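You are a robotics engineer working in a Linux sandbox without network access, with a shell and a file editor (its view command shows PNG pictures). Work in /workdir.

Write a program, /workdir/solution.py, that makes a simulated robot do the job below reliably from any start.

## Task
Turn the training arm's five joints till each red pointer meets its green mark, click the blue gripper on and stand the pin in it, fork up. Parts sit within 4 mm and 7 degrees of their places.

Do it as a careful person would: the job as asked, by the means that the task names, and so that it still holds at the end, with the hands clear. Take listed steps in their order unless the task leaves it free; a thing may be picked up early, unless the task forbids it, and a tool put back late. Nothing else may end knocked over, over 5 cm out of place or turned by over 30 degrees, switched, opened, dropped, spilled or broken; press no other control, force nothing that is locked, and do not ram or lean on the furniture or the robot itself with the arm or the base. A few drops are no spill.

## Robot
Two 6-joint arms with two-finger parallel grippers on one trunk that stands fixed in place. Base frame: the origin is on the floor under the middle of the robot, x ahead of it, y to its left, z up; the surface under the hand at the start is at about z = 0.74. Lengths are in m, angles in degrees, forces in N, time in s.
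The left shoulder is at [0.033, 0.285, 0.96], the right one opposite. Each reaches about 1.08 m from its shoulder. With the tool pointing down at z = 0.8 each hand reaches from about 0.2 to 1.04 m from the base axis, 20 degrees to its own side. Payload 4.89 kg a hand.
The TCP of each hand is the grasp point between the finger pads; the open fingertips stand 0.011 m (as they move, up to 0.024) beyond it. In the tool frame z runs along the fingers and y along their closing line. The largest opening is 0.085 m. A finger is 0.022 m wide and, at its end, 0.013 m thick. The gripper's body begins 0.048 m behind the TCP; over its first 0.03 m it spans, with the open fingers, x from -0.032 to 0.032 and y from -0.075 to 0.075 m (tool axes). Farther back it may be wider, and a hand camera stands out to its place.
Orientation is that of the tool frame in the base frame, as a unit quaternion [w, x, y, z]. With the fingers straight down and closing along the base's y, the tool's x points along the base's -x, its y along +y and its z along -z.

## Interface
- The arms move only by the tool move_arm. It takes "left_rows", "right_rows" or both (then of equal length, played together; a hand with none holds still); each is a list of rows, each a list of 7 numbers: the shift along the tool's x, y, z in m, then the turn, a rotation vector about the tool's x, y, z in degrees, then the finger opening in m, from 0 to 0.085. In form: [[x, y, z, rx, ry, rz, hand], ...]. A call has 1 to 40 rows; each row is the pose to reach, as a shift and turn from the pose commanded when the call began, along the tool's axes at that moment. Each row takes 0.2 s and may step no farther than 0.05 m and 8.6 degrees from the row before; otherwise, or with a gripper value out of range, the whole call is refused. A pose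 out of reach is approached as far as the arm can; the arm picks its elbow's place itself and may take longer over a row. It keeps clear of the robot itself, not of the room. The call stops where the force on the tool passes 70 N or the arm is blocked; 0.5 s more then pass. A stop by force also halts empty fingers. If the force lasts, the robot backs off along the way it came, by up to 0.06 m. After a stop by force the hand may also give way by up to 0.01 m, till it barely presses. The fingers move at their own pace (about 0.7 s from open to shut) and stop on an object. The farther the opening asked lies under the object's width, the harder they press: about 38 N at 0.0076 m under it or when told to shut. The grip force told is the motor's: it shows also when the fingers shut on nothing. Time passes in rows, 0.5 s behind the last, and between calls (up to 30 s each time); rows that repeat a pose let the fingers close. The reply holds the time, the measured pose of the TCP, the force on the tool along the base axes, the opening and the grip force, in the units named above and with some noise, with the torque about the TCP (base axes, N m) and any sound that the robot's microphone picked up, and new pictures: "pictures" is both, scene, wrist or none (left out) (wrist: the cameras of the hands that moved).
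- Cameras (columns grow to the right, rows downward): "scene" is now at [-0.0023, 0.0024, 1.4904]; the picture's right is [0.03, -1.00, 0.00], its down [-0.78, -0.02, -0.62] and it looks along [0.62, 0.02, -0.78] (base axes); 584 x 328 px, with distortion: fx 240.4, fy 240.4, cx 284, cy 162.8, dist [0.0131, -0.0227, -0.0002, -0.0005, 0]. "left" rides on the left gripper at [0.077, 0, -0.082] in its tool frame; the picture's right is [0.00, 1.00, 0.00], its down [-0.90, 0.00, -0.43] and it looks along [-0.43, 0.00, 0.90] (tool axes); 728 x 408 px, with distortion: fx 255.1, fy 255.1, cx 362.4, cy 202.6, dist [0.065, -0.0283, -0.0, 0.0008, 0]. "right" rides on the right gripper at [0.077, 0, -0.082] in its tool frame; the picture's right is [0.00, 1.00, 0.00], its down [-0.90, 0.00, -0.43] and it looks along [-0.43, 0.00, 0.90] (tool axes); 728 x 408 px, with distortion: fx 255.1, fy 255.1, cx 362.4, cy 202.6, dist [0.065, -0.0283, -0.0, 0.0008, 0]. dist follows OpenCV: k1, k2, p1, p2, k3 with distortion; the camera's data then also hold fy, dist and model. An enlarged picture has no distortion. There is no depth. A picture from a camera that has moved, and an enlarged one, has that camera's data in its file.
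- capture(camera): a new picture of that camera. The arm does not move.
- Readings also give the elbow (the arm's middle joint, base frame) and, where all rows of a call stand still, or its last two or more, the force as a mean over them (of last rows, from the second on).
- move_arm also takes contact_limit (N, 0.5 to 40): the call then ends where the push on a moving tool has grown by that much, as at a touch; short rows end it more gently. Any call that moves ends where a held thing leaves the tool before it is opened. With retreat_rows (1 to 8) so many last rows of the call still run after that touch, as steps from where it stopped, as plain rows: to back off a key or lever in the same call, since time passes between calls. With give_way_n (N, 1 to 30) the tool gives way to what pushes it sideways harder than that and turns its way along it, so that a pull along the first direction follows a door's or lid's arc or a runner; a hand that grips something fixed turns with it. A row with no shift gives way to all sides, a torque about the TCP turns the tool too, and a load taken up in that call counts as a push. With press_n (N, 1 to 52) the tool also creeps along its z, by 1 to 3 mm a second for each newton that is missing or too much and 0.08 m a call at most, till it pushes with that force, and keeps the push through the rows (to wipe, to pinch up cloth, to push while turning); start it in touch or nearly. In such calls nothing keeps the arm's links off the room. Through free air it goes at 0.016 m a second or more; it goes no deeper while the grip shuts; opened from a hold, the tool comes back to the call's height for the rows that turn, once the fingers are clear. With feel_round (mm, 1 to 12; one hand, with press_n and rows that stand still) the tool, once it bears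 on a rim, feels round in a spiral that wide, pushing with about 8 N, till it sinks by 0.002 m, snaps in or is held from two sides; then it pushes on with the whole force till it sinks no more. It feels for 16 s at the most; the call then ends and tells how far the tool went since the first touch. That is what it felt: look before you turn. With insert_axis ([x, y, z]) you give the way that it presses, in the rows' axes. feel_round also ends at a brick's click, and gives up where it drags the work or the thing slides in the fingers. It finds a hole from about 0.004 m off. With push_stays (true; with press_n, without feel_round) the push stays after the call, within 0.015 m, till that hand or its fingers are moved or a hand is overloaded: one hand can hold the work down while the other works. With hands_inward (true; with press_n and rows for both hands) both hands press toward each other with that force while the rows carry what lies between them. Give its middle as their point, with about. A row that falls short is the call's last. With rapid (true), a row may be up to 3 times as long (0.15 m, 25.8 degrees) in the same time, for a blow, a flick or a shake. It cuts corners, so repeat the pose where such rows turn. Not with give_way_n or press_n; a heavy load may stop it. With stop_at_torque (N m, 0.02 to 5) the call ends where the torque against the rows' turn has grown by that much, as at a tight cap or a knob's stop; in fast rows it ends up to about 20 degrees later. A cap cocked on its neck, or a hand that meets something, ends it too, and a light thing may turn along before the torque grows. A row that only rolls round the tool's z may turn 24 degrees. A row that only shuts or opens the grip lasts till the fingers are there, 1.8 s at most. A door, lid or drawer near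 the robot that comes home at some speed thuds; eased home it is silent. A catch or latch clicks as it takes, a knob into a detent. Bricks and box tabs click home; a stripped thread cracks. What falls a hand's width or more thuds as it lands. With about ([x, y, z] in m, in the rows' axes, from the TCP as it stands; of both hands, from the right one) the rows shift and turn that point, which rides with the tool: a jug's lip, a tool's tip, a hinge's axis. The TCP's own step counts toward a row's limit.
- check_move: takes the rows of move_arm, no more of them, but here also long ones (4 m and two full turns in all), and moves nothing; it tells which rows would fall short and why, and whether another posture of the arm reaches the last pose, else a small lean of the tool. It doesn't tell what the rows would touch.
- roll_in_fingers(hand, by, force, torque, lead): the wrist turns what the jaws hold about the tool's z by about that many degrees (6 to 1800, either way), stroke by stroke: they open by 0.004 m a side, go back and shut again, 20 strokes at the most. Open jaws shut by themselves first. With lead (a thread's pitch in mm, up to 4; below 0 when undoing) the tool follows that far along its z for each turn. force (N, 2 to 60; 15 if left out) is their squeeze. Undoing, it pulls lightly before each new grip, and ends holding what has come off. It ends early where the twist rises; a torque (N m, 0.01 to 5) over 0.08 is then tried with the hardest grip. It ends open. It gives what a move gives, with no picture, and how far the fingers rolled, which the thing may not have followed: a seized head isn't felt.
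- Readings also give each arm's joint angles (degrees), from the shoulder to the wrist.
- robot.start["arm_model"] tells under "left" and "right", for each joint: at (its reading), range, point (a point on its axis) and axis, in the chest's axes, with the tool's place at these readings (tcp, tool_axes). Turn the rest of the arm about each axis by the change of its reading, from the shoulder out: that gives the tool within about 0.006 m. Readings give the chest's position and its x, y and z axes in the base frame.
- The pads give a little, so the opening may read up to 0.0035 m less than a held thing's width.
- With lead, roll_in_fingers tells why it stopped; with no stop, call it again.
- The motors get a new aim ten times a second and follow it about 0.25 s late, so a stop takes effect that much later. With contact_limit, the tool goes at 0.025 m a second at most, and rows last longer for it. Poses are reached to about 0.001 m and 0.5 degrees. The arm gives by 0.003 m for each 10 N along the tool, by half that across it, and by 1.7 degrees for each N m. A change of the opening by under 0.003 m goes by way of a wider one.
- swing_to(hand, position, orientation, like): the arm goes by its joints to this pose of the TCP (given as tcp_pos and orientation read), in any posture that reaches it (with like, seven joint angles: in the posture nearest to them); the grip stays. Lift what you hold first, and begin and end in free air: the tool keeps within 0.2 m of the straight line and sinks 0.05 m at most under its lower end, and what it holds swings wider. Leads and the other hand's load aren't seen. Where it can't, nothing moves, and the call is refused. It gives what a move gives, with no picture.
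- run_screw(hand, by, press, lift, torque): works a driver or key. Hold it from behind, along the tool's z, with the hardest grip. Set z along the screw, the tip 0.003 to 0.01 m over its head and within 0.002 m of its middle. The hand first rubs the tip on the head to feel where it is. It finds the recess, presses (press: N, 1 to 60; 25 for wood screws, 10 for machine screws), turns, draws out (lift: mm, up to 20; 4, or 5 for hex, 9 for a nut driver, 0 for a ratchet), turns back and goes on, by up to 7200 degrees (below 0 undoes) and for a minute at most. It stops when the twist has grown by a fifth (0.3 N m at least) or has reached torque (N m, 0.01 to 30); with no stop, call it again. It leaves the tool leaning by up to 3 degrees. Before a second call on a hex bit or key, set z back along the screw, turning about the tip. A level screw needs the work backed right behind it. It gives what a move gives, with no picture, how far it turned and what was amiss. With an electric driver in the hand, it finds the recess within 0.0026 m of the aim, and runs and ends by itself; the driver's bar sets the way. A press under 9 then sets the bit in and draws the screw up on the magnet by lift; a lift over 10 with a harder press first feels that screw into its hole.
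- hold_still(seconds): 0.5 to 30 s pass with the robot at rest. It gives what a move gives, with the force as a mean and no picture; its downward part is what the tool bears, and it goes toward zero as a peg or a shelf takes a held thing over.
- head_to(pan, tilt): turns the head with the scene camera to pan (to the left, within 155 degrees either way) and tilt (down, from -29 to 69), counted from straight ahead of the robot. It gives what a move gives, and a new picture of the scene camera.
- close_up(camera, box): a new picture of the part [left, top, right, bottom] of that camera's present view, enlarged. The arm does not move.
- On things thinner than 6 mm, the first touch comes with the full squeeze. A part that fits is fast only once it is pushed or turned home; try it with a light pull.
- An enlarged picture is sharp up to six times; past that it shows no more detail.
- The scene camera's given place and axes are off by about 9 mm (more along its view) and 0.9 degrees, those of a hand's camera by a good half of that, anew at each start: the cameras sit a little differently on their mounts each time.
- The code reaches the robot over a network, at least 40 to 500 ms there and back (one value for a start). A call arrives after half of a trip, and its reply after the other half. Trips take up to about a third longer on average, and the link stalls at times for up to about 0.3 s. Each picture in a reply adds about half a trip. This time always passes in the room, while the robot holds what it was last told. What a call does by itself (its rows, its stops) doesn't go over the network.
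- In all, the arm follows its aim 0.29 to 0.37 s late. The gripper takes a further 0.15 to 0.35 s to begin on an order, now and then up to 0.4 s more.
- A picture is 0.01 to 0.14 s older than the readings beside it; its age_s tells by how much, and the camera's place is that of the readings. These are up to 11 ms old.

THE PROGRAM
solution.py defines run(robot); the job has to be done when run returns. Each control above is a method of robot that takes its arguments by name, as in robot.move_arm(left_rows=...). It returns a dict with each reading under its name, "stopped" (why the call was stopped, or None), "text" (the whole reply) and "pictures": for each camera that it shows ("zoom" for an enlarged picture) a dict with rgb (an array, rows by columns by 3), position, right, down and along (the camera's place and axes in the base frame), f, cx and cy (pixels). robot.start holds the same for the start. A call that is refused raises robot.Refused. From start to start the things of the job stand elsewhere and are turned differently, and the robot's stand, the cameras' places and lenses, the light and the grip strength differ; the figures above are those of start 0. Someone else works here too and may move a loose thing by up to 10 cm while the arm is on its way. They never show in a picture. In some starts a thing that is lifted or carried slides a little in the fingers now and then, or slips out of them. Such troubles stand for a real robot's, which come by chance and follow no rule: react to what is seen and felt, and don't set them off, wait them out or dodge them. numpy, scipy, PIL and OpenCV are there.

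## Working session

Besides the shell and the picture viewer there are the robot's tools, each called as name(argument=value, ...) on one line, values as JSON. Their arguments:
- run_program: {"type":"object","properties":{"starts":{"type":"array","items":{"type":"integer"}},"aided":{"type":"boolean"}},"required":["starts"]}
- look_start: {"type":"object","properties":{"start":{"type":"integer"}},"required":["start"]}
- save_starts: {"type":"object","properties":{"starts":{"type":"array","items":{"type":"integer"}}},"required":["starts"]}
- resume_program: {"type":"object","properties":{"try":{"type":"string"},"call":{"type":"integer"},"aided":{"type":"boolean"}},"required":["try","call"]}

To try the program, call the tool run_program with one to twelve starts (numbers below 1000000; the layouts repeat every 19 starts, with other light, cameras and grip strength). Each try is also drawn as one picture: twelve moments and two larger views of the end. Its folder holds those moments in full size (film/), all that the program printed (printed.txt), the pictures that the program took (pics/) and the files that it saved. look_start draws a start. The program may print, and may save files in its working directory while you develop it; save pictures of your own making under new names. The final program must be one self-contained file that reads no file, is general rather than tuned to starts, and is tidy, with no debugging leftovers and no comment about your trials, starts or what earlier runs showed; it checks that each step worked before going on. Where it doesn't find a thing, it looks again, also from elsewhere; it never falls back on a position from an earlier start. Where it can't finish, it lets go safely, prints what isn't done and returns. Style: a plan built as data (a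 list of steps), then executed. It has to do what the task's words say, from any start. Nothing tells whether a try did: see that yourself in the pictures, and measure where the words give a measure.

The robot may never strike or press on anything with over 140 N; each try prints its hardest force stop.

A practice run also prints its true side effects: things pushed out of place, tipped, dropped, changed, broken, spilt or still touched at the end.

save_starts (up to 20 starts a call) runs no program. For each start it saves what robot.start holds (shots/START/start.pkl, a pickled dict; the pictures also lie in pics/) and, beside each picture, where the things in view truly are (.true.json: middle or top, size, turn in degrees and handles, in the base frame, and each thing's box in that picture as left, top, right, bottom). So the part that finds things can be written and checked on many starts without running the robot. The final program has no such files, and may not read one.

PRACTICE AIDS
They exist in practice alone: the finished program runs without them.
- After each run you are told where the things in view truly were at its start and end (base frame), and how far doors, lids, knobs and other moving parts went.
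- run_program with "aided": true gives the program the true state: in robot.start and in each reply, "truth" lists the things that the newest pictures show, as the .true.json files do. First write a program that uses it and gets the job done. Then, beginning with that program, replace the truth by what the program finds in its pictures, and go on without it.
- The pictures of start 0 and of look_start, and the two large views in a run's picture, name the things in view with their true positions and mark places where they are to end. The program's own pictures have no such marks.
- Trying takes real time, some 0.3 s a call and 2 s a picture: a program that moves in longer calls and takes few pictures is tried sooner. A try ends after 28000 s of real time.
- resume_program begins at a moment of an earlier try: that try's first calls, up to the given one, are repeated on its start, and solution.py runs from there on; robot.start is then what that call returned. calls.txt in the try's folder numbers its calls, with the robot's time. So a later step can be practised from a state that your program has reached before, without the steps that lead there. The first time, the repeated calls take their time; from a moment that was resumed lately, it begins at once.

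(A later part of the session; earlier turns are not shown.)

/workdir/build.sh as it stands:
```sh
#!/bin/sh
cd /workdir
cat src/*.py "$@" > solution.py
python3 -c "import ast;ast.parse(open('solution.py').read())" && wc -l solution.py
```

```bash
cd /workdir/runs/044_start1060 && awk '/== .* click the blue/{f=1} f' log.txt | grep -v "^   at \|^      seat\|^   missed\|^match 3" | cut -c1-170 | head -130
```

```text
== 17 click the blue gripper on t 365.6 cpu 27 call 200
match 5 15 [ 373.88 -150.91  739.06    0.      0.    111.67] 0.78 15
FOUND blue gripper [ 373.9 -150.9  757.7] axis [0. 0. 1.] true [0.373, -0.151, 0.759] t 373.0
calibrated left [ 555.43 -159.78  739.86    0.      0.      0.1 ] [-0.48 -0.01  0.48 -0.54  0.47] [ 5.47 -2.29  0.   -0.56 -0.19 -0.09]
match 5 1 [ 375.13 -150.33  739.06    0.      0.    111.85] 0.76 16
match 5 15 [ 375.15 -150.22  739.06    0.      0.    112.81] 0.76 17
again [ 373.6 -150.5  757.7] axis [0. 0. 1.]
grip left tilt 30 w 0.042 0.0419 F [1.6 0.1 0. ] [ 60.  42.  98. 144. 120.  82.]
route left 15 rows 12 high; top 0.26, to edge 0.08, length 0.24
DROP blue gripper 9 of 28 at [-177.11   -6.45  124.98]
   RECOVER 0
== 18 read the joints t 469.7 cpu 44 call 265
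angles [-0.43 -0.06  0.48 -0.47  0.25] offset 0.9 support [0.85 0.85 0.8  0.93 0.88 0.91] 1 18 19
== 19 click the blue gripper on t 475.6 cpu 45 call 272
match 5 15 [ 379.91 -170.16  739.86    0.      0.     97.91] 0.78 21
FOUND blue gripper [ 379.9 -170.2  758.5] axis [0. 0. 1.] true [0.38, -0.17, 0.759] t 486.6
match 5 1 [ 380.57 -170.28  739.86    0.      0.     97.92] 0.89 22
match 5 15 [ 380.58 -170.3   739.86    0.      0.     97.53] 0.89 23
again [ 380.1 -170.2  758.5] axis [0. 0. 1.]
grip left tilt 30 w 0.042 0.0421 F [ 1.4  0.8 -0.1] [ 60.  43. 100. 155. 118.  65.]
route left 16 rows 13 high; top 0.26, to edge 0.09, length 0.24
sight held [-0.01 -0.04  0.28  0.    0.01 -0.  ] support 0.87 w 0.0421 24
sight held [-0.18  0.4   0.01  0.01  0.08 -0.  ] support 0.91 w 0.0421 25
sight held [ 0.19 -0.13  0.27  0.    0.03  0.01] support 0.87 w 0.0421 26
   heard ['heard: snap']
== 20 read the joints t 602.7 cpu 58 call 340
near seat blue gripper [-0.13  0.62 -0.23  0.35  0.1  -0.32]
near seat blue gripper [-0.13  0.62 -0.23  0.35  0.1  -0.32]
angles [-0.08 -0.08  0.5  -0.39  0.03] offset 0.9 support [0.79 0.83 0.75 0.83 0.79 0.83] 1 27 28
== 21 stand the pin in the gripper t 608.1 cpu 59 call 347
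match 12 15 [469.43  21.48 743.86   0.     0.   113.96] 0.81 30
FOUND pin [469.4  21.5 777.9] axis [0. 0. 1.] true [0.469, 0.021, 0.778] t 619.3
match 12 1 [469.66  21.39 743.86   0.     0.   111.81] 0.87 31
match 12 15 [469.66  21.36 743.86   0.     0.   109.76] 0.87 32
again [469.7  21.4 777.9] axis [0. 0. 1.]
grip left tilt 0 w 0.018 0.0176 F [ 0.1  0.9 -0.4] [ 31.  28. 111. 140.  90.  50.]
route left 17 rows 13 high; top 0.32, to edge 0.14, length 0.32
DROP pin 12 of 33 at [-60.43 125.85 146.64]
   heard ['heard: thud, thud']
   RECOVER 0
== 22 read the joints t 667.1 cpu 67 call 377
near seat blue gripper [-0.21  0.57  0.01  0.41  0.11 -0.1 ]
near seat blue gripper [-0.21  0.57  0.01  0.41  0.11 -0.1 ]
angles [-0.07 -0.06  0.49 -0.44  0.12] offset 0.9 support [0.87 0.74 0.76 0.92 0.79 0.84] 1 33 34
== 23 stand the pin in the gripper t 674.7 cpu 69 call 384
match 12 15 [468.28  24.1  743.86   0.     0.    24.17] 0.09 36
match 12 15 [455.45 -19.48 743.86   0.     0.    86.89] 0.21 37
match 12 15 [460.31  62.99 743.86   0.     0.    85.91] 0.18 38
changes [[0.48, -0.07], [0.22, 0.52], [0.45, 0.03]]
match 12 30 [481.38 -70.41 739.86   0.     0.    69.96] 0.59 39
match 12 60 [528.82 -69.58 748.85   4.54 -90.11 -12.39] 0.78 40
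FOUND pin [494.9 -66.6 748.9] axis [-1.    0.09  0.  ] true [0.495, -0.067, 0.749] t 713.9
match 12 1 [528.89 -69.73 748.85   4.32 -90.13 -12.6 ] 0.73 41
match 12 15 [528.89 -69.73 748.85   4.32 -90.13 -12.6 ] 0.73 42
again [495.1 -66.7 748.7] axis [-1.    0.08 -0.02]
   STOPPED stopped in row 1 (right hand): the held thing left the tool; the commanded pose is now the measured one [0.4 0.1 0.4]
   SHORT right 1 [ 497.07  -53.79  763.81   95.67 -105.15   41.49] [ 496.2   -53.2   764.8    95.6  -104.99   41.57] [ 39.4  46.9  84.5  96.9 121.6 -35.3] t: 874.6 | left
PRINT While trying to stand the pin in the gripper: the fingers did not close on what they should.
   RECOVER 0
== 24 read the joints t 881.2 cpu 181 call 475
near seat blue gripper [0.02 0.51 0.08 0.49 0.24 0.04]
near seat blue gripper [0.02 0.51 0.08 0.49 0.24 0.04]
angles [-0.06  0.1   0.35 -0.35 -0.02] offset 0.7 support [0.86 0.69 0.71 0.84 0.82 0.86] 1 43 44
== 25 stand the pin in the gripper t 892.6 cpu 183 call 482
match 12 15 [468.81  24.13 743.06   0.     0.    24.12] 0.10 46
match 12 15 [455.86 -19.53 743.06   0.     0.    86.99] 0.22 47
match 12 15 [460.84  63.04 743.06   0.     0.    86.03] 0.19 48
changes [[0.5, -0.08], [0.19, -0.48], [0.22, 0.52], [0.45, 0.03], [0.27, 0.53]]
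match 12 30 [490.63 -99.4  739.06   0.     0.    70.37] 0.35 49
match 12 60 [548.7  -85.72 748.04   5.01 -90.   -10.35] 0.79 50
FOUND pin [514.8 -83.7 748.1] axis [-1.    0.06  0.  ] true [0.515, -0.084, 0.749] t 928.9
match 12 1 [548.1  -86.11 748.04   4.53 -90.04 -10.83] 0.82 51
match 12 15 [548.1  -86.11 748.04   4.53 -90.04 -10.83] 0.82 52
again [514.5 -83.7 748.6] axis [-1.    0.06 -0.02]
PRINT While trying to stand the pin in the gripper: the fingers did not close on what they should.
   RECOVER 1
== 26 read the joints t 1079.4 cpu 283 call 574
near seat blue gripper [-0.24  0.4  -0.19  0.29  0.24  0.09]
near seat blue gripper [-0.24  0.4  -0.19  0.29  0.24  0.09]
angles [ 0.    0.14  0.27 -0.32 -0.05] offset 0.6 support [0.81 0.76 0.73 0.79 0.8  0.84] 1 53 54
== 27 stand the pin in the gripper t 1089.9 cpu 285 call 581
match 12 15 [468.78  19.27 743.06   0.     0.    23.79] 0.09 56
match 12 15 [455.94 -19.49 743.06   0.     0.    86.8 ] 0.21 57
match 12 15 [460.87  63.07 743.06   0.     0.    85.86] 0.18 58
changes [[0.51, -0.08], [0.19, -0.46], [0.24, -0.46], [0.22, 0.52], [0.45, 0.03]]
match 12 30 [493.18 -75.94 739.06   0.     0.   108.38] 0.36 59
match 12 60 [554.92 -87.64 748.05   0.64 -90.39 -16.34] 0.80 60
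FOUND pin [521.4 -81.7 748.1] axis [-0.98  0.17  0.  ] true [0.521, -0.082, 0.749] t 1124.1
match 12 1 [554.35 -88.44 748.05   0.09 -90.42 -16.88] 0.82 61
match 12 15 [554.35 -88.44 748.05   0.09 -90.42 -16.88] 0.82 62
again [521.1 -81.9 749.1] axis [-0.98  0.18 -0.02]
PRINT While trying to stand the pin in the gripper: the fingers did not close on what they should.
   RECOVER 2
== 28 read the joints t 1287.0 cpu 391 call 673
near seat blue gripper [-0.16  0.43 -0.1   0.42  0.22 -0.  ]
near seat blue gripper [-0.16  0.43 -0.1   0.42  0.22 -0.  ]
angles [ 0.    0.12  0.26 -0.32 -0.02] offset 0.6 support [0.84 0.64 0.74 0.84 0.82 0.78] 1 63 64
== 29 stand the pin in the gripper t 1297.5 cpu 393 call 680
match 12 15 [468.81  24.12 743.06   0.     0.    24.13] 0.10 66
match 12 15 [467.69 -19.14 743.06   0.     0.    24.21] 0.18 67
match 12 15 [460.83  63.12 743.06   0.     0.    85.81] 0.18 68
changes [[0.51, -0.08], [0.19, -0.47], [0.22, 0.52], [0.45, 0.03], [0.27, 0.53]]
match 12 30 [ 496.39  -77.17  739.06   -0.     -0.   -100.4 ] 0.41 69
match 12 60 [561.18 -87.64 748.05   0.17 -90.4  -16.43] 0.78 70
FOUND pin [527.7 -81.5 748.1] axis [-0.98  0.18  0.  ] true [0.528, -0.082, 0.749] t 1331.5
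match 12 1 [560.99 -89.5  748.05  -2.73 -90.3  -15.18] 0.85 71
match 12 15 [560.99 -89.5  748.05  -2.72 -90.3  -15.18] 0.85 72
again [527.9 -81.8 748.9] axis [-0.98  0.18 -0.02]
grip right tilt 30 w 0.068 0.068 F [-1.1 -1.2  0.2] [ 32.  42.  91. 112. 112. 137.]
route right 39 rows 28 high; top 0.33, to edge 0.16, length 0.84
sight held [ 0.25 -0.1   0.35  0.05  0.19  0.33] support 0.74 w 0.068 73
   STOPPED stopped in row 9 (right hand): the force on the tool changed by as much as was asked; the commanded pose now lies on the row's line, as far along as t [0.5 0.5
   SHORT right 17 [ 455.75 -373.05  758.27  -95.82  -95.56  -47.32] [ 456.3  -373.8   762.1   -96.19  -95.29  -47.27] [-38.7  26.4 133.7 120.9  51.6  37.7] t: 1585.2 | le
SET ASIDE
== 30 stand the pin in the gripper t 1589.5 cpu 587 call 785
match 12 15 [469.54  19.9  743.06   0.     0.    12.41] 0.10 75
match 12 15 [455.99 -19.47 743.06   0.     0.    86.81] 0.21 76
match 12 15 [454.3   62.67 743.06   0.     0.    95.45] 0.17 77
changes [[0.44, -0.36], [0.26, -0.48], [0.3, -0.5], [0.19, -0.48], [0.22, 0.52]]
match 12 30 [ 431.31 -358.72  739.06   -0.     -0.    -98.59] 0.34 78
match 12 60 [ 490.91 -361.45  748.18  -58.22  -75.93   58.14] 0.72 79
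FOUND pin [ 456.9 -361.5  748.1] axis [-1. -0. -0.] true [0.457, -0.362, 0.749] t 1621.3
match 12 1 [ 491.57 -361.62  748.18  -58.25  -75.89   58.09] 0.79 80
match 12 15 [ 491.57 -361.62  748.18  -58.25  -75.89   58.09] 0.80 81
again [ 456.5 -361.7  749.3] axis [-1.    0.   -0.02]
grip right tilt 16 w 0.018 0.0169 F [-0.3  0.   0. ] [-14.  18. 152. 186.  86. -14.]
route right 28 rows 25 high; top 0.32, to edge 0.11, length 0.43
sight held [-0.74  3.03  1.22  3.8   0.92  0.83] support 0.79 w 0.0169 82
sight held [ 0.26 -0.06 -0.29  0.   -0.03  0.32] support 0.82 w 0.0169 83
sight held [-0.34  0.16  0.2  -0.01  0.05  0.14] support 0.85 w 0.0169 84
```

```bash
cd /workdir && ./build.sh && wc -l solution.py && awk 'length>120' solution.py | wc -l && python -m py_compile solution.py && cp -r src dev/src_045 && grep -n "open(\|pickle\|truth\|imwrite" solution.py | head; ls
```

```text
1900 solution.py
1900 solution.py
0
__pycache__
build.sh
dev
pics
runs
shots
solution.py
src
start0
tab.py
```

run_program(starts=[159,160,161,162,163,164,165,166,167,168,169,170])

```text
start 159: the program ran to its end; ended at 519 s after 364 calls; force stops 0; side effects: none; picture: runs/045_start159/film.png
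truly, at the start (base frame, m): sample clevis pin middle [0.35, 0.236, 0.778], turned -93.0 degrees; blue gripper middle [0.339, -0.167, 0.759], turned 23.0 degrees; training arm wrist middle [0.54, 0.146, 0.875], turned to 120.0 degrees (shut 120.0, open 0.0); training arm flange middle [0.567, 0.171, 0.854], turned to 90.0 degrees (shut 90.0, open 0.0); training arm forearm middle [0.527, 0.078, 0.908], turned to -60.0 degrees (shut -60.0, open 0.0); training arm upper link middle [0.497, -0.009, 0.888], turned to 60.0 degrees (shut 60.0, open 0.0); leaflet middle [0.66, -0.25, 0.873], turned -100.0 degrees; training arm turret middle [0.504, -0.059, 0.807], turned to -45.0 degrees (shut -45.0, open 0.0); black pin block middle [0.35, 0.236, 0.749], turned -117.0 degrees
truly, at the end (base frame, m): sample clevis pin middle [0.385, -0.016, 0.993], turned -91.0 degrees; blue gripper middle [0.385, -0.016, 0.956], turned -90.0 degrees; gold cover disc middle [0.375, 0.65, 0.744], turned -90.0 degrees
truly, parts that move: training arm wrist turns from 120 (shut) to 0 (open) degrees: 120 at the start, -0.4 to 120.2 on the way, -0.4 at the end; training arm flange turns from 90 (shut) to 0 (open) degrees: 90 at the start, 0.5 to 90.1 on the way, 0.5 at the end; training arm forearm turns from -60 (shut) to 0 (open) degrees: -60 at the start, -60 to 0.3 on the way, 0.3 at the end; training arm upper link turns from 60 (shut) to 0 (open) degrees: 60 at the start, -0.4 to 60.1 on the way, -0.2 at the end; training arm turret turns from -45 (shut) to 0 (open) degrees: -45 at the start, -45.1 to 1 on the way, -0.5 at the end
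While trying to click the blue gripper on: the blue gripper is no longer where it was.
Done: the pointers are on their marks, the gripper is on and the pin stands in it.

start 160: the program ran to its end; ended at 530 s after 361 calls; force stops 0; side effects: none; picture: runs/045_start160/film.png
truly, at the start (base frame, m): sample clevis pin middle [0.877, 0.128, 0.778], turned -60.0 degrees; blue gripper middle [0.706, -0.317, 0.759], turned -41.0 degrees; training arm upper link middle [0.797, -0.109, 0.888], turned to 60.0 degrees (shut 60.0, open 0.0); training arm turret middle [0.804, -0.159, 0.807], turned to -45.0 degrees (shut -45.0, open 0.0); leaflet middle [0.989, -0.392, 0.873], turned -100.0 degrees; gold cover disc middle [0.675, 0.55, 0.744], turned -90.0 degrees; training arm forearm middle [0.827, -0.022, 0.908], turned to -60.0 degrees (shut -60.0, open 0.0)
truly, at the end (base frame, m): sample clevis pin middle [0.685, -0.117, 0.993], turned -89.0 degrees; blue gripper middle [0.685, -0.117, 0.956], turned -90.0 degrees
truly, parts that move: training arm upper link turns from 60 (shut) to 0 (open) degrees: 60 at the start, -0.4 to 60.3 on the way, -0.2 at the end; training arm turret turns from -45 (shut) to 0 (open) degrees: -45 at the start, -45.2 to 1.4 on the way, 0.3 at the end; training arm forearm turns from -60 (shut) to 0 (open) degrees: -60 at the start, -60 to 0 on the way, 0 at the end; training arm wrist turns from 120 (shut) to 0 (open) degrees: 120 at the start, 0 to 120.2 on the way, -0 at the end; training arm flange turns from 90 (shut) to 0 (open) degrees: 90 at the start, -0.1 to 90.4 on the way, -0 at the end
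Done: the pointers are on their marks, the gripper is on and the pin stands in it.

start 161: the program ran to its end; ended at 954 s after 695 calls; force stops 0; side effects: none; picture: runs/045_start161/film.png
truly, at the start (base frame, m): sample clevis pin middle [0.707, 0.157, 0.778], turned -101.0 degrees; blue gripper middle [0.54, -0.197, 0.759], turned 86.0 degrees; training arm wrist middle [0.69, 0.196, 0.875], turned to 120.0 degrees (shut 120.0, open 0.0); training arm forearm middle [0.677, 0.128, 0.908], turned to -60.0 degrees (shut -60.0, open 0.0); training arm flange middle [0.717, 0.221, 0.854], turned to 90.0 degrees (shut 90.0, open 0.0); training arm upper link middle [0.647, 0.041, 0.888], turned to 60.0 degrees (shut 60.0, open 0.0); black pin block middle [0.707, 0.157, 0.749], turned -125.0 degrees; training arm turret middle [0.654, -0.009, 0.807], turned to -45.0 degrees (shut -45.0, open 0.0); leaflet middle [0.829, -0.283, 0.873], turned -108.0 degrees
truly, at the end (base frame, m): sample clevis pin middle [0.536, 0.034, 0.992], turned -88.0 degrees; blue gripper middle [0.535, 0.034, 0.954], turned 90.0 degrees
truly, parts that move: training arm wrist turns from 120 (shut) to 0 (open) degrees: 120 at the start, -0.9 to 120.2 on the way, -0.7 at the end; training arm forearm turns from -60 (shut) to 0 (open) degrees: -60 at the start, -60.2 to 0.9 on the way, 0.9 at the end; training arm flange turns from 90 (shut) to 0 (open) degrees: 90 at the start, 0.1 to 90.3 on the way, 0.1 at the end; training arm upper link turns from 60 (shut) to 0 (open) degrees: 60 at the start, -0.1 to 60.3 on the way, 0 at the end; training arm turret turns from -45 (shut) to 0 (open) degrees: -45 at the start, -45 to 1.4 on the way,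 -0.1 at the end
While trying to click the blue gripper on: the blue gripper slipped out of the fingers.
While trying to click the blue gripper on: the blue gripper is no longer where it was.
While trying to stand the pin in the gripper: the pin slipped out of the fingers.
Done: the pointers are on their marks, the gripper is on and the pin stands in it.

start 162: the program ran to its end; ended at 552 s after 349 calls; force stops 0; side effects: none; picture: runs/045_start162/film.png
truly, at the start (base frame, m): sample clevis pin middle [0.527, 0.072, 0.778], turned -50.0 degrees; blue gripper middle [0.52, -0.268, 0.759], turned 174.0 degrees; training arm forearm middle [0.527, 0.028, 0.908], turned to -60.0 degrees (shut -60.0, open 0.0); training arm wrist middle [0.54, 0.096, 0.875], turned to 120.0 degrees (shut 120.0, open 0.0); training arm flange middle [0.567, 0.121, 0.854], turned to 90.0 degrees (shut 90.0, open 0.0); training arm upper link middle [0.497, -0.059, 0.888], turned to 60.0 degrees (shut 60.0, open 0.0); black pin block middle [0.527, 0.072, 0.749], turned -74.0 degrees; training arm turret middle [0.504, -0.109, 0.807], turned to -45.0 degrees (shut -45.0, open 0.0); leaflet middle [0.747, -0.276, 0.873], turned -90.0 degrees
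truly, at the end (base frame, m): sample clevis pin middle [0.385, -0.067, 0.992], turned -89.0 degrees; blue gripper middle [0.385, -0.067, 0.955], turned -90.0 degrees; gold cover disc middle [0.375, 0.6, 0.744], turned -90.0 degrees
truly, parts that move: training arm forearm turns from -60 (shut) to 0 (open) degrees: -60 at the start, -60 to 0.5 on the way, 0.5 at the end; training arm wrist turns from 120 (shut) to 0 (open) degrees: 120 at the start, -0.4 to 120.2 on the way, -0.3 at the end; training arm flange turns from 90 (shut) to 0 (open) degrees: 90 at the start, -0.5 to 90 on the way, 0 at the end; training arm upper link turns from 60 (shut) to 0 (open) degrees: 60 at the start, -0.3 to 60 on the way, -0.2 at the end; training arm turret turns from -45 (shut) to 0 (open) degrees: -45 at the start, -45 to 1.2 on the way, 0.3 at the end
Done: the pointers are on their marks, the gripper is on and the pin stands in it.

start 163: the program ran to its end; ended at 741 s after 402 calls; force stops 0; side effects: none; picture: runs/045_start163/film.png
truly, at the start (base frame, m): sample clevis pin middle [0.479, 0.203, 0.778], turned -67.0 degrees; blue gripper middle [0.4, -0.267, 0.759], turned 147.0 degrees; training arm forearm middle [0.527, 0.078, 0.908], turned to -60.0 degrees (shut -60.0, open 0.0); training arm wrist middle [0.54, 0.146, 0.875], turned to 120.0 degrees (shut 120.0, open 0.0); training arm flange middle [0.567, 0.171, 0.854], turned to 90.0 degrees (shut 90.0, open 0.0); training arm upper link middle [0.497, -0.009, 0.888], turned to 60.0 degrees (shut 60.0, open 0.0); leaflet middle [0.682, -0.327, 0.873], turned -93.0 degrees; training arm turret middle [0.504, -0.059, 0.807], turned to -45.0 degrees (shut -45.0,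 open 0.0); black pin block middle [0.479, 0.203, 0.749], turned -91.0 degrees
truly, at the end (base frame, m): sample clevis pin middle [0.385, -0.017, 0.993], turned -90.0 degrees; blue gripper middle [0.385, -0.016, 0.955], turned 90.0 degrees
truly, parts that move: training arm forearm turns from -60 (shut) to 0 (open) degrees: -60 at the start, -60 to 0.4 on the way, 0.4 at the end; training arm wrist turns from 120 (shut) to 0 (open) degrees: 120 at the start, 0 to 120.2 on the way, -0 at the end; training arm flange turns from 90 (shut) to 0 (open) degrees: 90 at the start, -0.2 to 90.2 on the way, -0.1 at the end; training arm upper link turns from 60 (shut) to 0 (open) degrees: 60 at the start, -0.5 to 60.1 on the way, -0.3 at the end; training arm turret turns from -45 (shut) to 0 (open) degrees: -45 at the start, -45 to 1.4 on the way, -0.1 at the end
While trying to click the blue gripper on: the blue gripper is no longer where it was.
While trying to click the blue gripper on: the blue gripper slipped out of the fingers.
Done: the pointers are on their marks, the gripper is on and the pin stands in it.

start 164: the program ran to its end; ended at 500 s after 352 calls; force stops 0; side effects: none; picture: runs/045_start164/film.png
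truly, at the start (base frame, m): sample clevis pin middle [0.631, 0.044, 0.778], turned -80.0 degrees; blue gripper middle [0.523, -0.309, 0.759], turned 55.0 degrees; training arm forearm middle [0.577, 0.028, 0.908], turned to -60.0 degrees (shut -60.0, open 0.0); training arm wrist middle [0.59, 0.096, 0.875], turned to 120.0 degrees (shut 120.0, open 0.0); training arm flange middle [0.617, 0.121, 0.854], turned to 90.0 degrees (shut 90.0, open 0.0); training arm upper link middle [0.547, -0.059, 0.888], turned to 60.0 degrees (shut 60.0, open 0.0); leaflet middle [0.744, -0.271, 0.873], turned -107.0 degrees; black pin block middle [0.631, 0.044, 0.749], turned -104.0 degrees; training arm turret middle [0.554, -0.109, 0.807], turned to -45.0 degrees (shut -45.0, open 0.0)
truly, at the end (base frame, m): sample clevis pin middle [0.435, -0.065, 0.992], turned -89.0 degrees; blue gripper middle [0.435, -0.065, 0.955], turned -90.0 degrees; gold cover disc middle [0.425, 0.6, 0.744], turned -90.0 degrees
truly, parts that move: training arm forearm turns from -60 (shut) to 0 (open) degrees: -60 at the start, -60.1 to 0.6 on the way, 0.6 at the end; training arm wrist turns from 120 (shut) to 0 (open) degrees: 120 at the start, 0.3 to 120.2 on the way, 0.4 at the end; training arm flange turns from 90 (shut) to 0 (open) degrees: 90 at the start, 0.1 to 90.5 on the way, 0.1 at the end; training arm upper link turns from 60 (shut) to 0 (open) degrees: 60 at the start, -0.5 to 60.1 on the way, -0.1 at the end; training arm turret turns from -45 (shut) to 0 (open) degrees: -45 at the start, -45 to 1.3 on the way, -0 at the end
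Done: the pointers are on their marks, the gripper is on and the pin stands in it.

start 165: the program ran to its end; ended at 552 s after 379 calls; force stops 0; side effects: none; picture: runs/045_start165/film.png
truly, at the start (base frame, m): sample clevis pin middle [0.441, 0.219, 0.778], turned -53.0 degrees; blue gripper middle [0.454, -0.159, 0.759], turned -91.0 degrees; training arm wrist middle [0.59, 0.146, 0.875], turned to 120.0 degrees (shut 120.0, open 0.0); training arm flange middle [0.617, 0.172, 0.854], turned to 90.0 degrees (shut 90.0, open 0.0); training arm forearm middle [0.577, 0.078, 0.908], turned to -60.0 degrees (shut -60.0, open 0.0); leaflet middle [0.769, -0.246, 0.873], turned -92.0 degrees; training arm upper link middle [0.547, -0.009, 0.888], turned to 60.0 degrees (shut 60.0, open 0.0); black pin block middle [0.441, 0.219, 0.749], turned -77.0 degrees; training arm turret middle [0.554, -0.059, 0.807], turned to -45.0 degrees (shut -45.0, open 0.0)
truly, at the end (base frame, m): sample clevis pin middle [0.435, -0.016, 0.991], turned -87.0 degrees; blue gripper middle [0.435, -0.017, 0.954], turned -90.0 degrees; gold cover disc middle [0.425, 0.65, 0.744], turned -90.0 degrees
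truly, parts that move: training arm wrist turns from 120 (shut) to 0 (open) degrees: 120 at the start, 0.2 to 120.2 on the way, 0.2 at the end; training arm flange turns from 90 (shut) to 0 (open) degrees: 90 at the start, -0.2 to 90.8 on the way, 0 at the end; training arm forearm turns from -60 (shut) to 0 (open) degrees: -60 at the start, -60 to 1.3 on the way, 1.3 at the end; training arm upper link turns from 60 (shut) to 0 (open) degrees: 60 at the start, -1.1 to 60.1 on the way, -0.5 at the end; training arm turret turns from -45 (shut) to 0 (open) degrees: -45 at the start, -45.4 to 1.1 on the way, 0.4 at the end
Done: the pointers are on their marks, the gripper is on and the pin stands in it.

start 166: the program ran to its end; ended at 596 s after 388 calls; force stops 0; side effects: none; picture: runs/045_start166/film.png
truly, at the start (base frame, m): sample clevis pin middle [0.631, 0.195, 0.778], turned -89.0 degrees; blue gripper middle [0.518, -0.14, 0.759], turned 4.0 degrees; training arm forearm middle [0.627, 0.128, 0.908], turned to -60.0 degrees (shut -60.0, open 0.0); training arm wrist middle [0.64, 0.196, 0.875], turned to 120.0 degrees (shut 120.0, open 0.0); training arm flange middle [0.667, 0.221, 0.854], turned to 90.0 degrees (shut 90.0, open 0.0); training arm upper link middle [0.597, 0.041, 0.888], turned to 60.0 degrees (shut 60.0, open 0.0); training arm turret middle [0.604, -0.009, 0.807], turned to -45.0 degrees (shut -45.0, open 0.0); black pin block middle [0.631, 0.195, 0.749], turned -113.0 degrees; leaflet middle [0.835, -0.289, 0.873], turned -95.0 degrees
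truly, at the end (base frame, m): sample clevis pin middle [0.486, 0.036, 0.992], turned -89.0 degrees; blue gripper middle [0.485, 0.036, 0.954], turned -90.0 degrees
truly, parts that move: training arm forearm turns from -60 (shut) to 0 (open) degrees: -60 at the start, -60 to 0.8 on the way, 0.8 at the end; training arm wrist turns from 120 (shut) to 0 (open) degrees: 120 at the start, -0.1 to 120.2 on the way, 0.2 at the end; training arm flange turns from 90 (shut) to 0 (open) degrees: 90 at the start, 0.1 to 90.8 on the way, 0.1 at the end; training arm upper link turns from 60 (shut) to 0 (open) degrees: 60 at the start, -0.3 to 60.1 on the way, -0 at the end; training arm turret turns from -45 (shut) to 0 (open) degrees: -45 at the start, -45 to 1.1 on the way, -0.6 at the end
Done: the pointers are on their marks, the gripper is on and the pin stands in it.

start 167: the program ran to its end; ended at 998 s after 637 calls; force stops 0; side effects: none; picture: runs/045_start167/film.png
truly, at the start (base frame, m): sample clevis pin middle [0.469, 0.021, 0.778], turned -68.0 degrees; blue gripper middle [0.373, -0.151, 0.759], turned -69.0 degrees; training arm forearm middle [0.577, -0.022, 0.908], turned to -60.0 degrees (shut -60.0, open 0.0); training arm wrist middle [0.59, 0.046, 0.875], turned to 120.0 degrees (shut 120.0, open 0.0); training arm flange middle [0.617, 0.072, 0.854], turned to 90.0 degrees (shut 90.0, open 0.0); training arm upper link middle [0.547, -0.109, 0.888], turned to 60.0 degrees (shut 60.0, open 0.0); leaflet middle [0.796, -0.395, 0.873], turned -88.0 degrees; black pin block middle [0.469, 0.021, 0.749], turned -92.0 degrees; training arm turret middle [0.554, -0.159, 0.807], turned to -45.0 degrees (shut -45.0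, open 0.0)
truly, at the end (base frame, m): sample clevis pin middle [0.435, -0.115, 0.991], turned 91.0 degrees; blue gripper middle [0.435, -0.115, 0.954], turned -90.0 degrees; gold cover disc middle [0.425, 0.55, 0.744], turned -90.0 degrees
truly, parts that move: training arm forearm turns from -60 (shut) to 0 (open) degrees: -60 at the start, -60 to 1 on the way, 1 at the end; training arm wrist turns from 120 (shut) to 0 (open) degrees: 120 at the start, -0.3 to 120.2 on the way, -0.1 at the end; training arm flange turns from 90 (shut) to 0 (open) degrees: 90 at the start, 0 to 90.3 on the way, 0 at the end; training arm upper link turns from 60 (shut) to 0 (open) degrees: 60 at the start, 0 to 60.1 on the way, 0.1 at the end; training arm turret turns from -45 (shut) to 0 (open) degrees: -45 at the start, -45 to 1.5 on the way, -0 at the end
While trying to click the blue gripper on: the blue gripper slipped out of the fingers.
While trying to stand the pin in the gripper: the pin is no longer where it was.
While trying to stand the pin in the gripper: the pin did not go home.
While trying to stand the pin in the gripper: the pin slid in the fingers.
Done: the pointers are on their marks, the gripper is on and the pin stands in it.

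start 168: the program ran to its end; ended at 552 s after 344 calls; force stops 0; side effects: none; picture: runs/045_start168/film.png
truly, at the start (base frame, m): sample clevis pin middle [0.566, 0.211, 0.778], turned -42.0 degrees; blue gripper middle [0.371, -0.135, 0.759], turned 110.0 degrees; training arm flange middle [0.617, 0.171, 0.854], turned to 90.0 degrees (shut 90.0, open 0.0); training arm wrist middle [0.59, 0.146, 0.875], turned to 120.0 degrees (shut 120.0, open 0.0); training arm forearm middle [0.577, 0.078, 0.908], turned to -60.0 degrees (shut -60.0, open 0.0); leaflet middle [0.734, -0.22, 0.873], turned -111.0 degrees; black pin block middle [0.566, 0.211, 0.749], turned -66.0 degrees; training arm upper link middle [0.547, -0.009, 0.888], turned to 60.0 degrees (shut 60.0, open 0.0); training arm turret middle [0.554, -0.059, 0.807], turned to -45.0 degrees (shut -45.0, open 0.0)
truly, at the end (base frame, m): sample clevis pin middle [0.435, -0.014, 0.992], turned -90.0 degrees; blue gripper middle [0.435, -0.015, 0.955], turned 90.0 degrees
truly, parts that move: training arm flange turns from 90 (shut) to 0 (open) degrees: 90 at the start, 0.1 to 90.9 on the way, 0.1 at the end; training arm wrist turns from 120 (shut) to 0 (open) degrees: 120 at the start, -0.2 to 120.2 on the way, 0.2 at the end; training arm forearm turns from -60 (shut) to 0 (open) degrees: -60 at the start, -60 to 0.7 on the way, 0.7 at the end; training arm upper link turns from 60 (shut) to 0 (open) degrees: 60 at the start, -0.4 to 60.5 on the way, 0 at the end; training arm turret turns from -45 (shut) to 0 (open) degrees: -45 at the start, -45 to 1 on the way, -0.3 at the end
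Done: the pointers are on their marks, the gripper is on and the pin stands in it.

start 169: the program ran to its end; ended at 1117 s after 758 calls; force stops 0; side effects: arm pin on the floor; picture: runs/045_start169/film.png
truly, at the start (base frame, m): sample clevis pin middle [0.572, 0.236, 0.778], turned -47.0 degrees; blue gripper middle [0.433, -0.283, 0.759], turned -52.0 degrees; training arm wrist middle [0.54, 0.146, 0.875], turned to 120.0 degrees (shut 120.0, open 0.0); training arm forearm middle [0.527, 0.078, 0.908], turned to -60.0 degrees (shut -60.0, open 0.0); training arm flange middle [0.567, 0.171, 0.854], turned to 90.0 degrees (shut 90.0, open 0.0); leaflet middle [0.643, -0.291, 0.873], turned -106.0 degrees; training arm upper link middle [0.497, -0.009, 0.888], turned to 60.0 degrees (shut 60.0, open 0.0); black pin block middle [0.572, 0.236, 0.749], turned -71.0 degrees; training arm turret middle [0.504, -0.059, 0.807], turned to -45.0 degrees (shut -45.0, open 0.0)
truly, at the end (base frame, m): sample clevis pin middle [0.545, 0.178, 0.009], turned 130.0 degrees; blue gripper middle [0.385, -0.016, 0.955], turned -90.0 degrees; gold cover disc middle [0.375, 0.65, 0.744], turned -90.0 degrees
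truly, parts that move: training arm wrist turns from 120 (shut) to 0 (open) degrees: 120 at the start, 0 to 120.1 on the way, 0 at the end; training arm forearm turns from -60 (shut) to 0 (open) degrees: -60 at the start, -60 to 2.3 on the way, 0.5 at the end; training arm flange turns from 90 (shut) to 0 (open) degrees: 90 at the start, -0.3 to 90.4 on the way, 0 at the end; training arm upper link turns from 60 (shut) to 0 (open) degrees: 60 at the start, -0.6 to 60.1 on the way, 0.1 at the end; training arm turret turns from -45 (shut) to 0 (open) degrees: -45 at the start, -45.1 to 1.2 on the way, 0 at the end
The pin does not sit in its place.
While trying to stand the pin in the gripper: the pin slid in the fingers.
While trying to stand the pin in the gripper: the pin slid in the fingers.
The pin does not sit in its place.
While trying to stand the pin in the gripper: the pin is not to be seen.
While trying to stand the pin in the gripper: the pin is not to be seen.
Not done: stand the pin in the gripper.

start 170: the program ran to its end; ended at 485 s after 354 calls; force stops 0; side effects: none; picture: runs/045_start170/film.png
truly, at the start (base frame, m): sample clevis pin middle [0.508, 0.163, 0.778], turned -93.0 degrees; blue gripper middle [0.519, -0.226, 0.759], turned 125.0 degrees; training arm flange middle [0.617, 0.121, 0.854], turned to 90.0 degrees (shut 90.0, open 0.0); training arm wrist middle [0.59, 0.096, 0.875], turned to 120.0 degrees (shut 120.0, open 0.0); training arm forearm middle [0.577, 0.028, 0.908], turned to -60.0 degrees (shut -60.0, open 0.0); leaflet middle [0.804, -0.299, 0.873], turned -92.0 degrees; black pin block middle [0.508, 0.163, 0.749], turned -117.0 degrees; training arm upper link middle [0.547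, -0.059, 0.888], turned to 60.0 degrees (shut 60.0, open 0.0); training arm turret middle [0.554, -0.109, 0.807], turned to -45.0 degrees (shut -45.0, open 0.0)
truly, at the end (base frame, m): sample clevis pin middle [0.435, -0.065, 0.992], turned -91.0 degrees; blue gripper middle [0.435, -0.066, 0.955], turned 90.0 degrees; gold cover disc middle [0.425, 0.6, 0.744], turned -90.0 degrees
truly, parts that move: training arm flange turns from 90 (shut) to 0 (open) degrees: 90 at the start, 0 to 90.1 on the way, 0.1 at the end; training arm wrist turns from 120 (shut) to 0 (open) degrees: 120 at the start, -0.3 to 120.2 on the way, -0.1 at the end; training arm forearm turns from -60 (shut) to 0 (open) degrees: -60 at the start, -60.1 to 0.6 on the way, 0.6 at the end; training arm upper link turns from 60 (shut) to 0 (open) degrees: 60 at the start, -0.3 to 60 on the way, -0.1 at the end; training arm turret turns from -45 (shut) to 0 (open) degrees: -45 at the start, -45 to 1.1 on the way, -0.2 at the end
While trying to stand the pin in the gripper: the pin slid in the fingers.
Done: the pointers are on their marks, the gripper is on and the pin stands in it.
```

```bash
cd /workdir && ls runs/045_start169 runs/045_start169/film && ls runs/045_start169/pics | wc -l && cat runs/045_start169/printed.txt | tail -20; sed -n '1,5p' runs/045_start169/calls.txt; wc -l runs/045_start169/calls.txt
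```

```text
runs/045_start169:
calls.txt
film
film.png
pics
printed.txt
solution.py

runs/045_start169/film:
00_0s.png
01_42s.png
02_85s.png
03_147s.png
04_213s.png
05_332s.png
06_455s.png
07_662s.png
08_753s.png
09_860s.png
10_969s.png
11_1117s.png
464
The pin does not sit in its place.
While trying to stand the pin in the gripper: the pin slid in the fingers.
While trying to stand the pin in the gripper: the pin slid in the fingers.
The pin does not sit in its place.
While trying to stand the pin in the gripper: the pin is not to be seen.
While trying to stand the pin in the gripper: the pin is not to be seen.
Not done: stand the pin in the gripper.
1 3.1 s move_arm
2 6.4 s move_arm
3 7.6 s head_to
4 7.8 s close_up
5 9.8 s close_up
758 runs/045_start169/calls.txt
```

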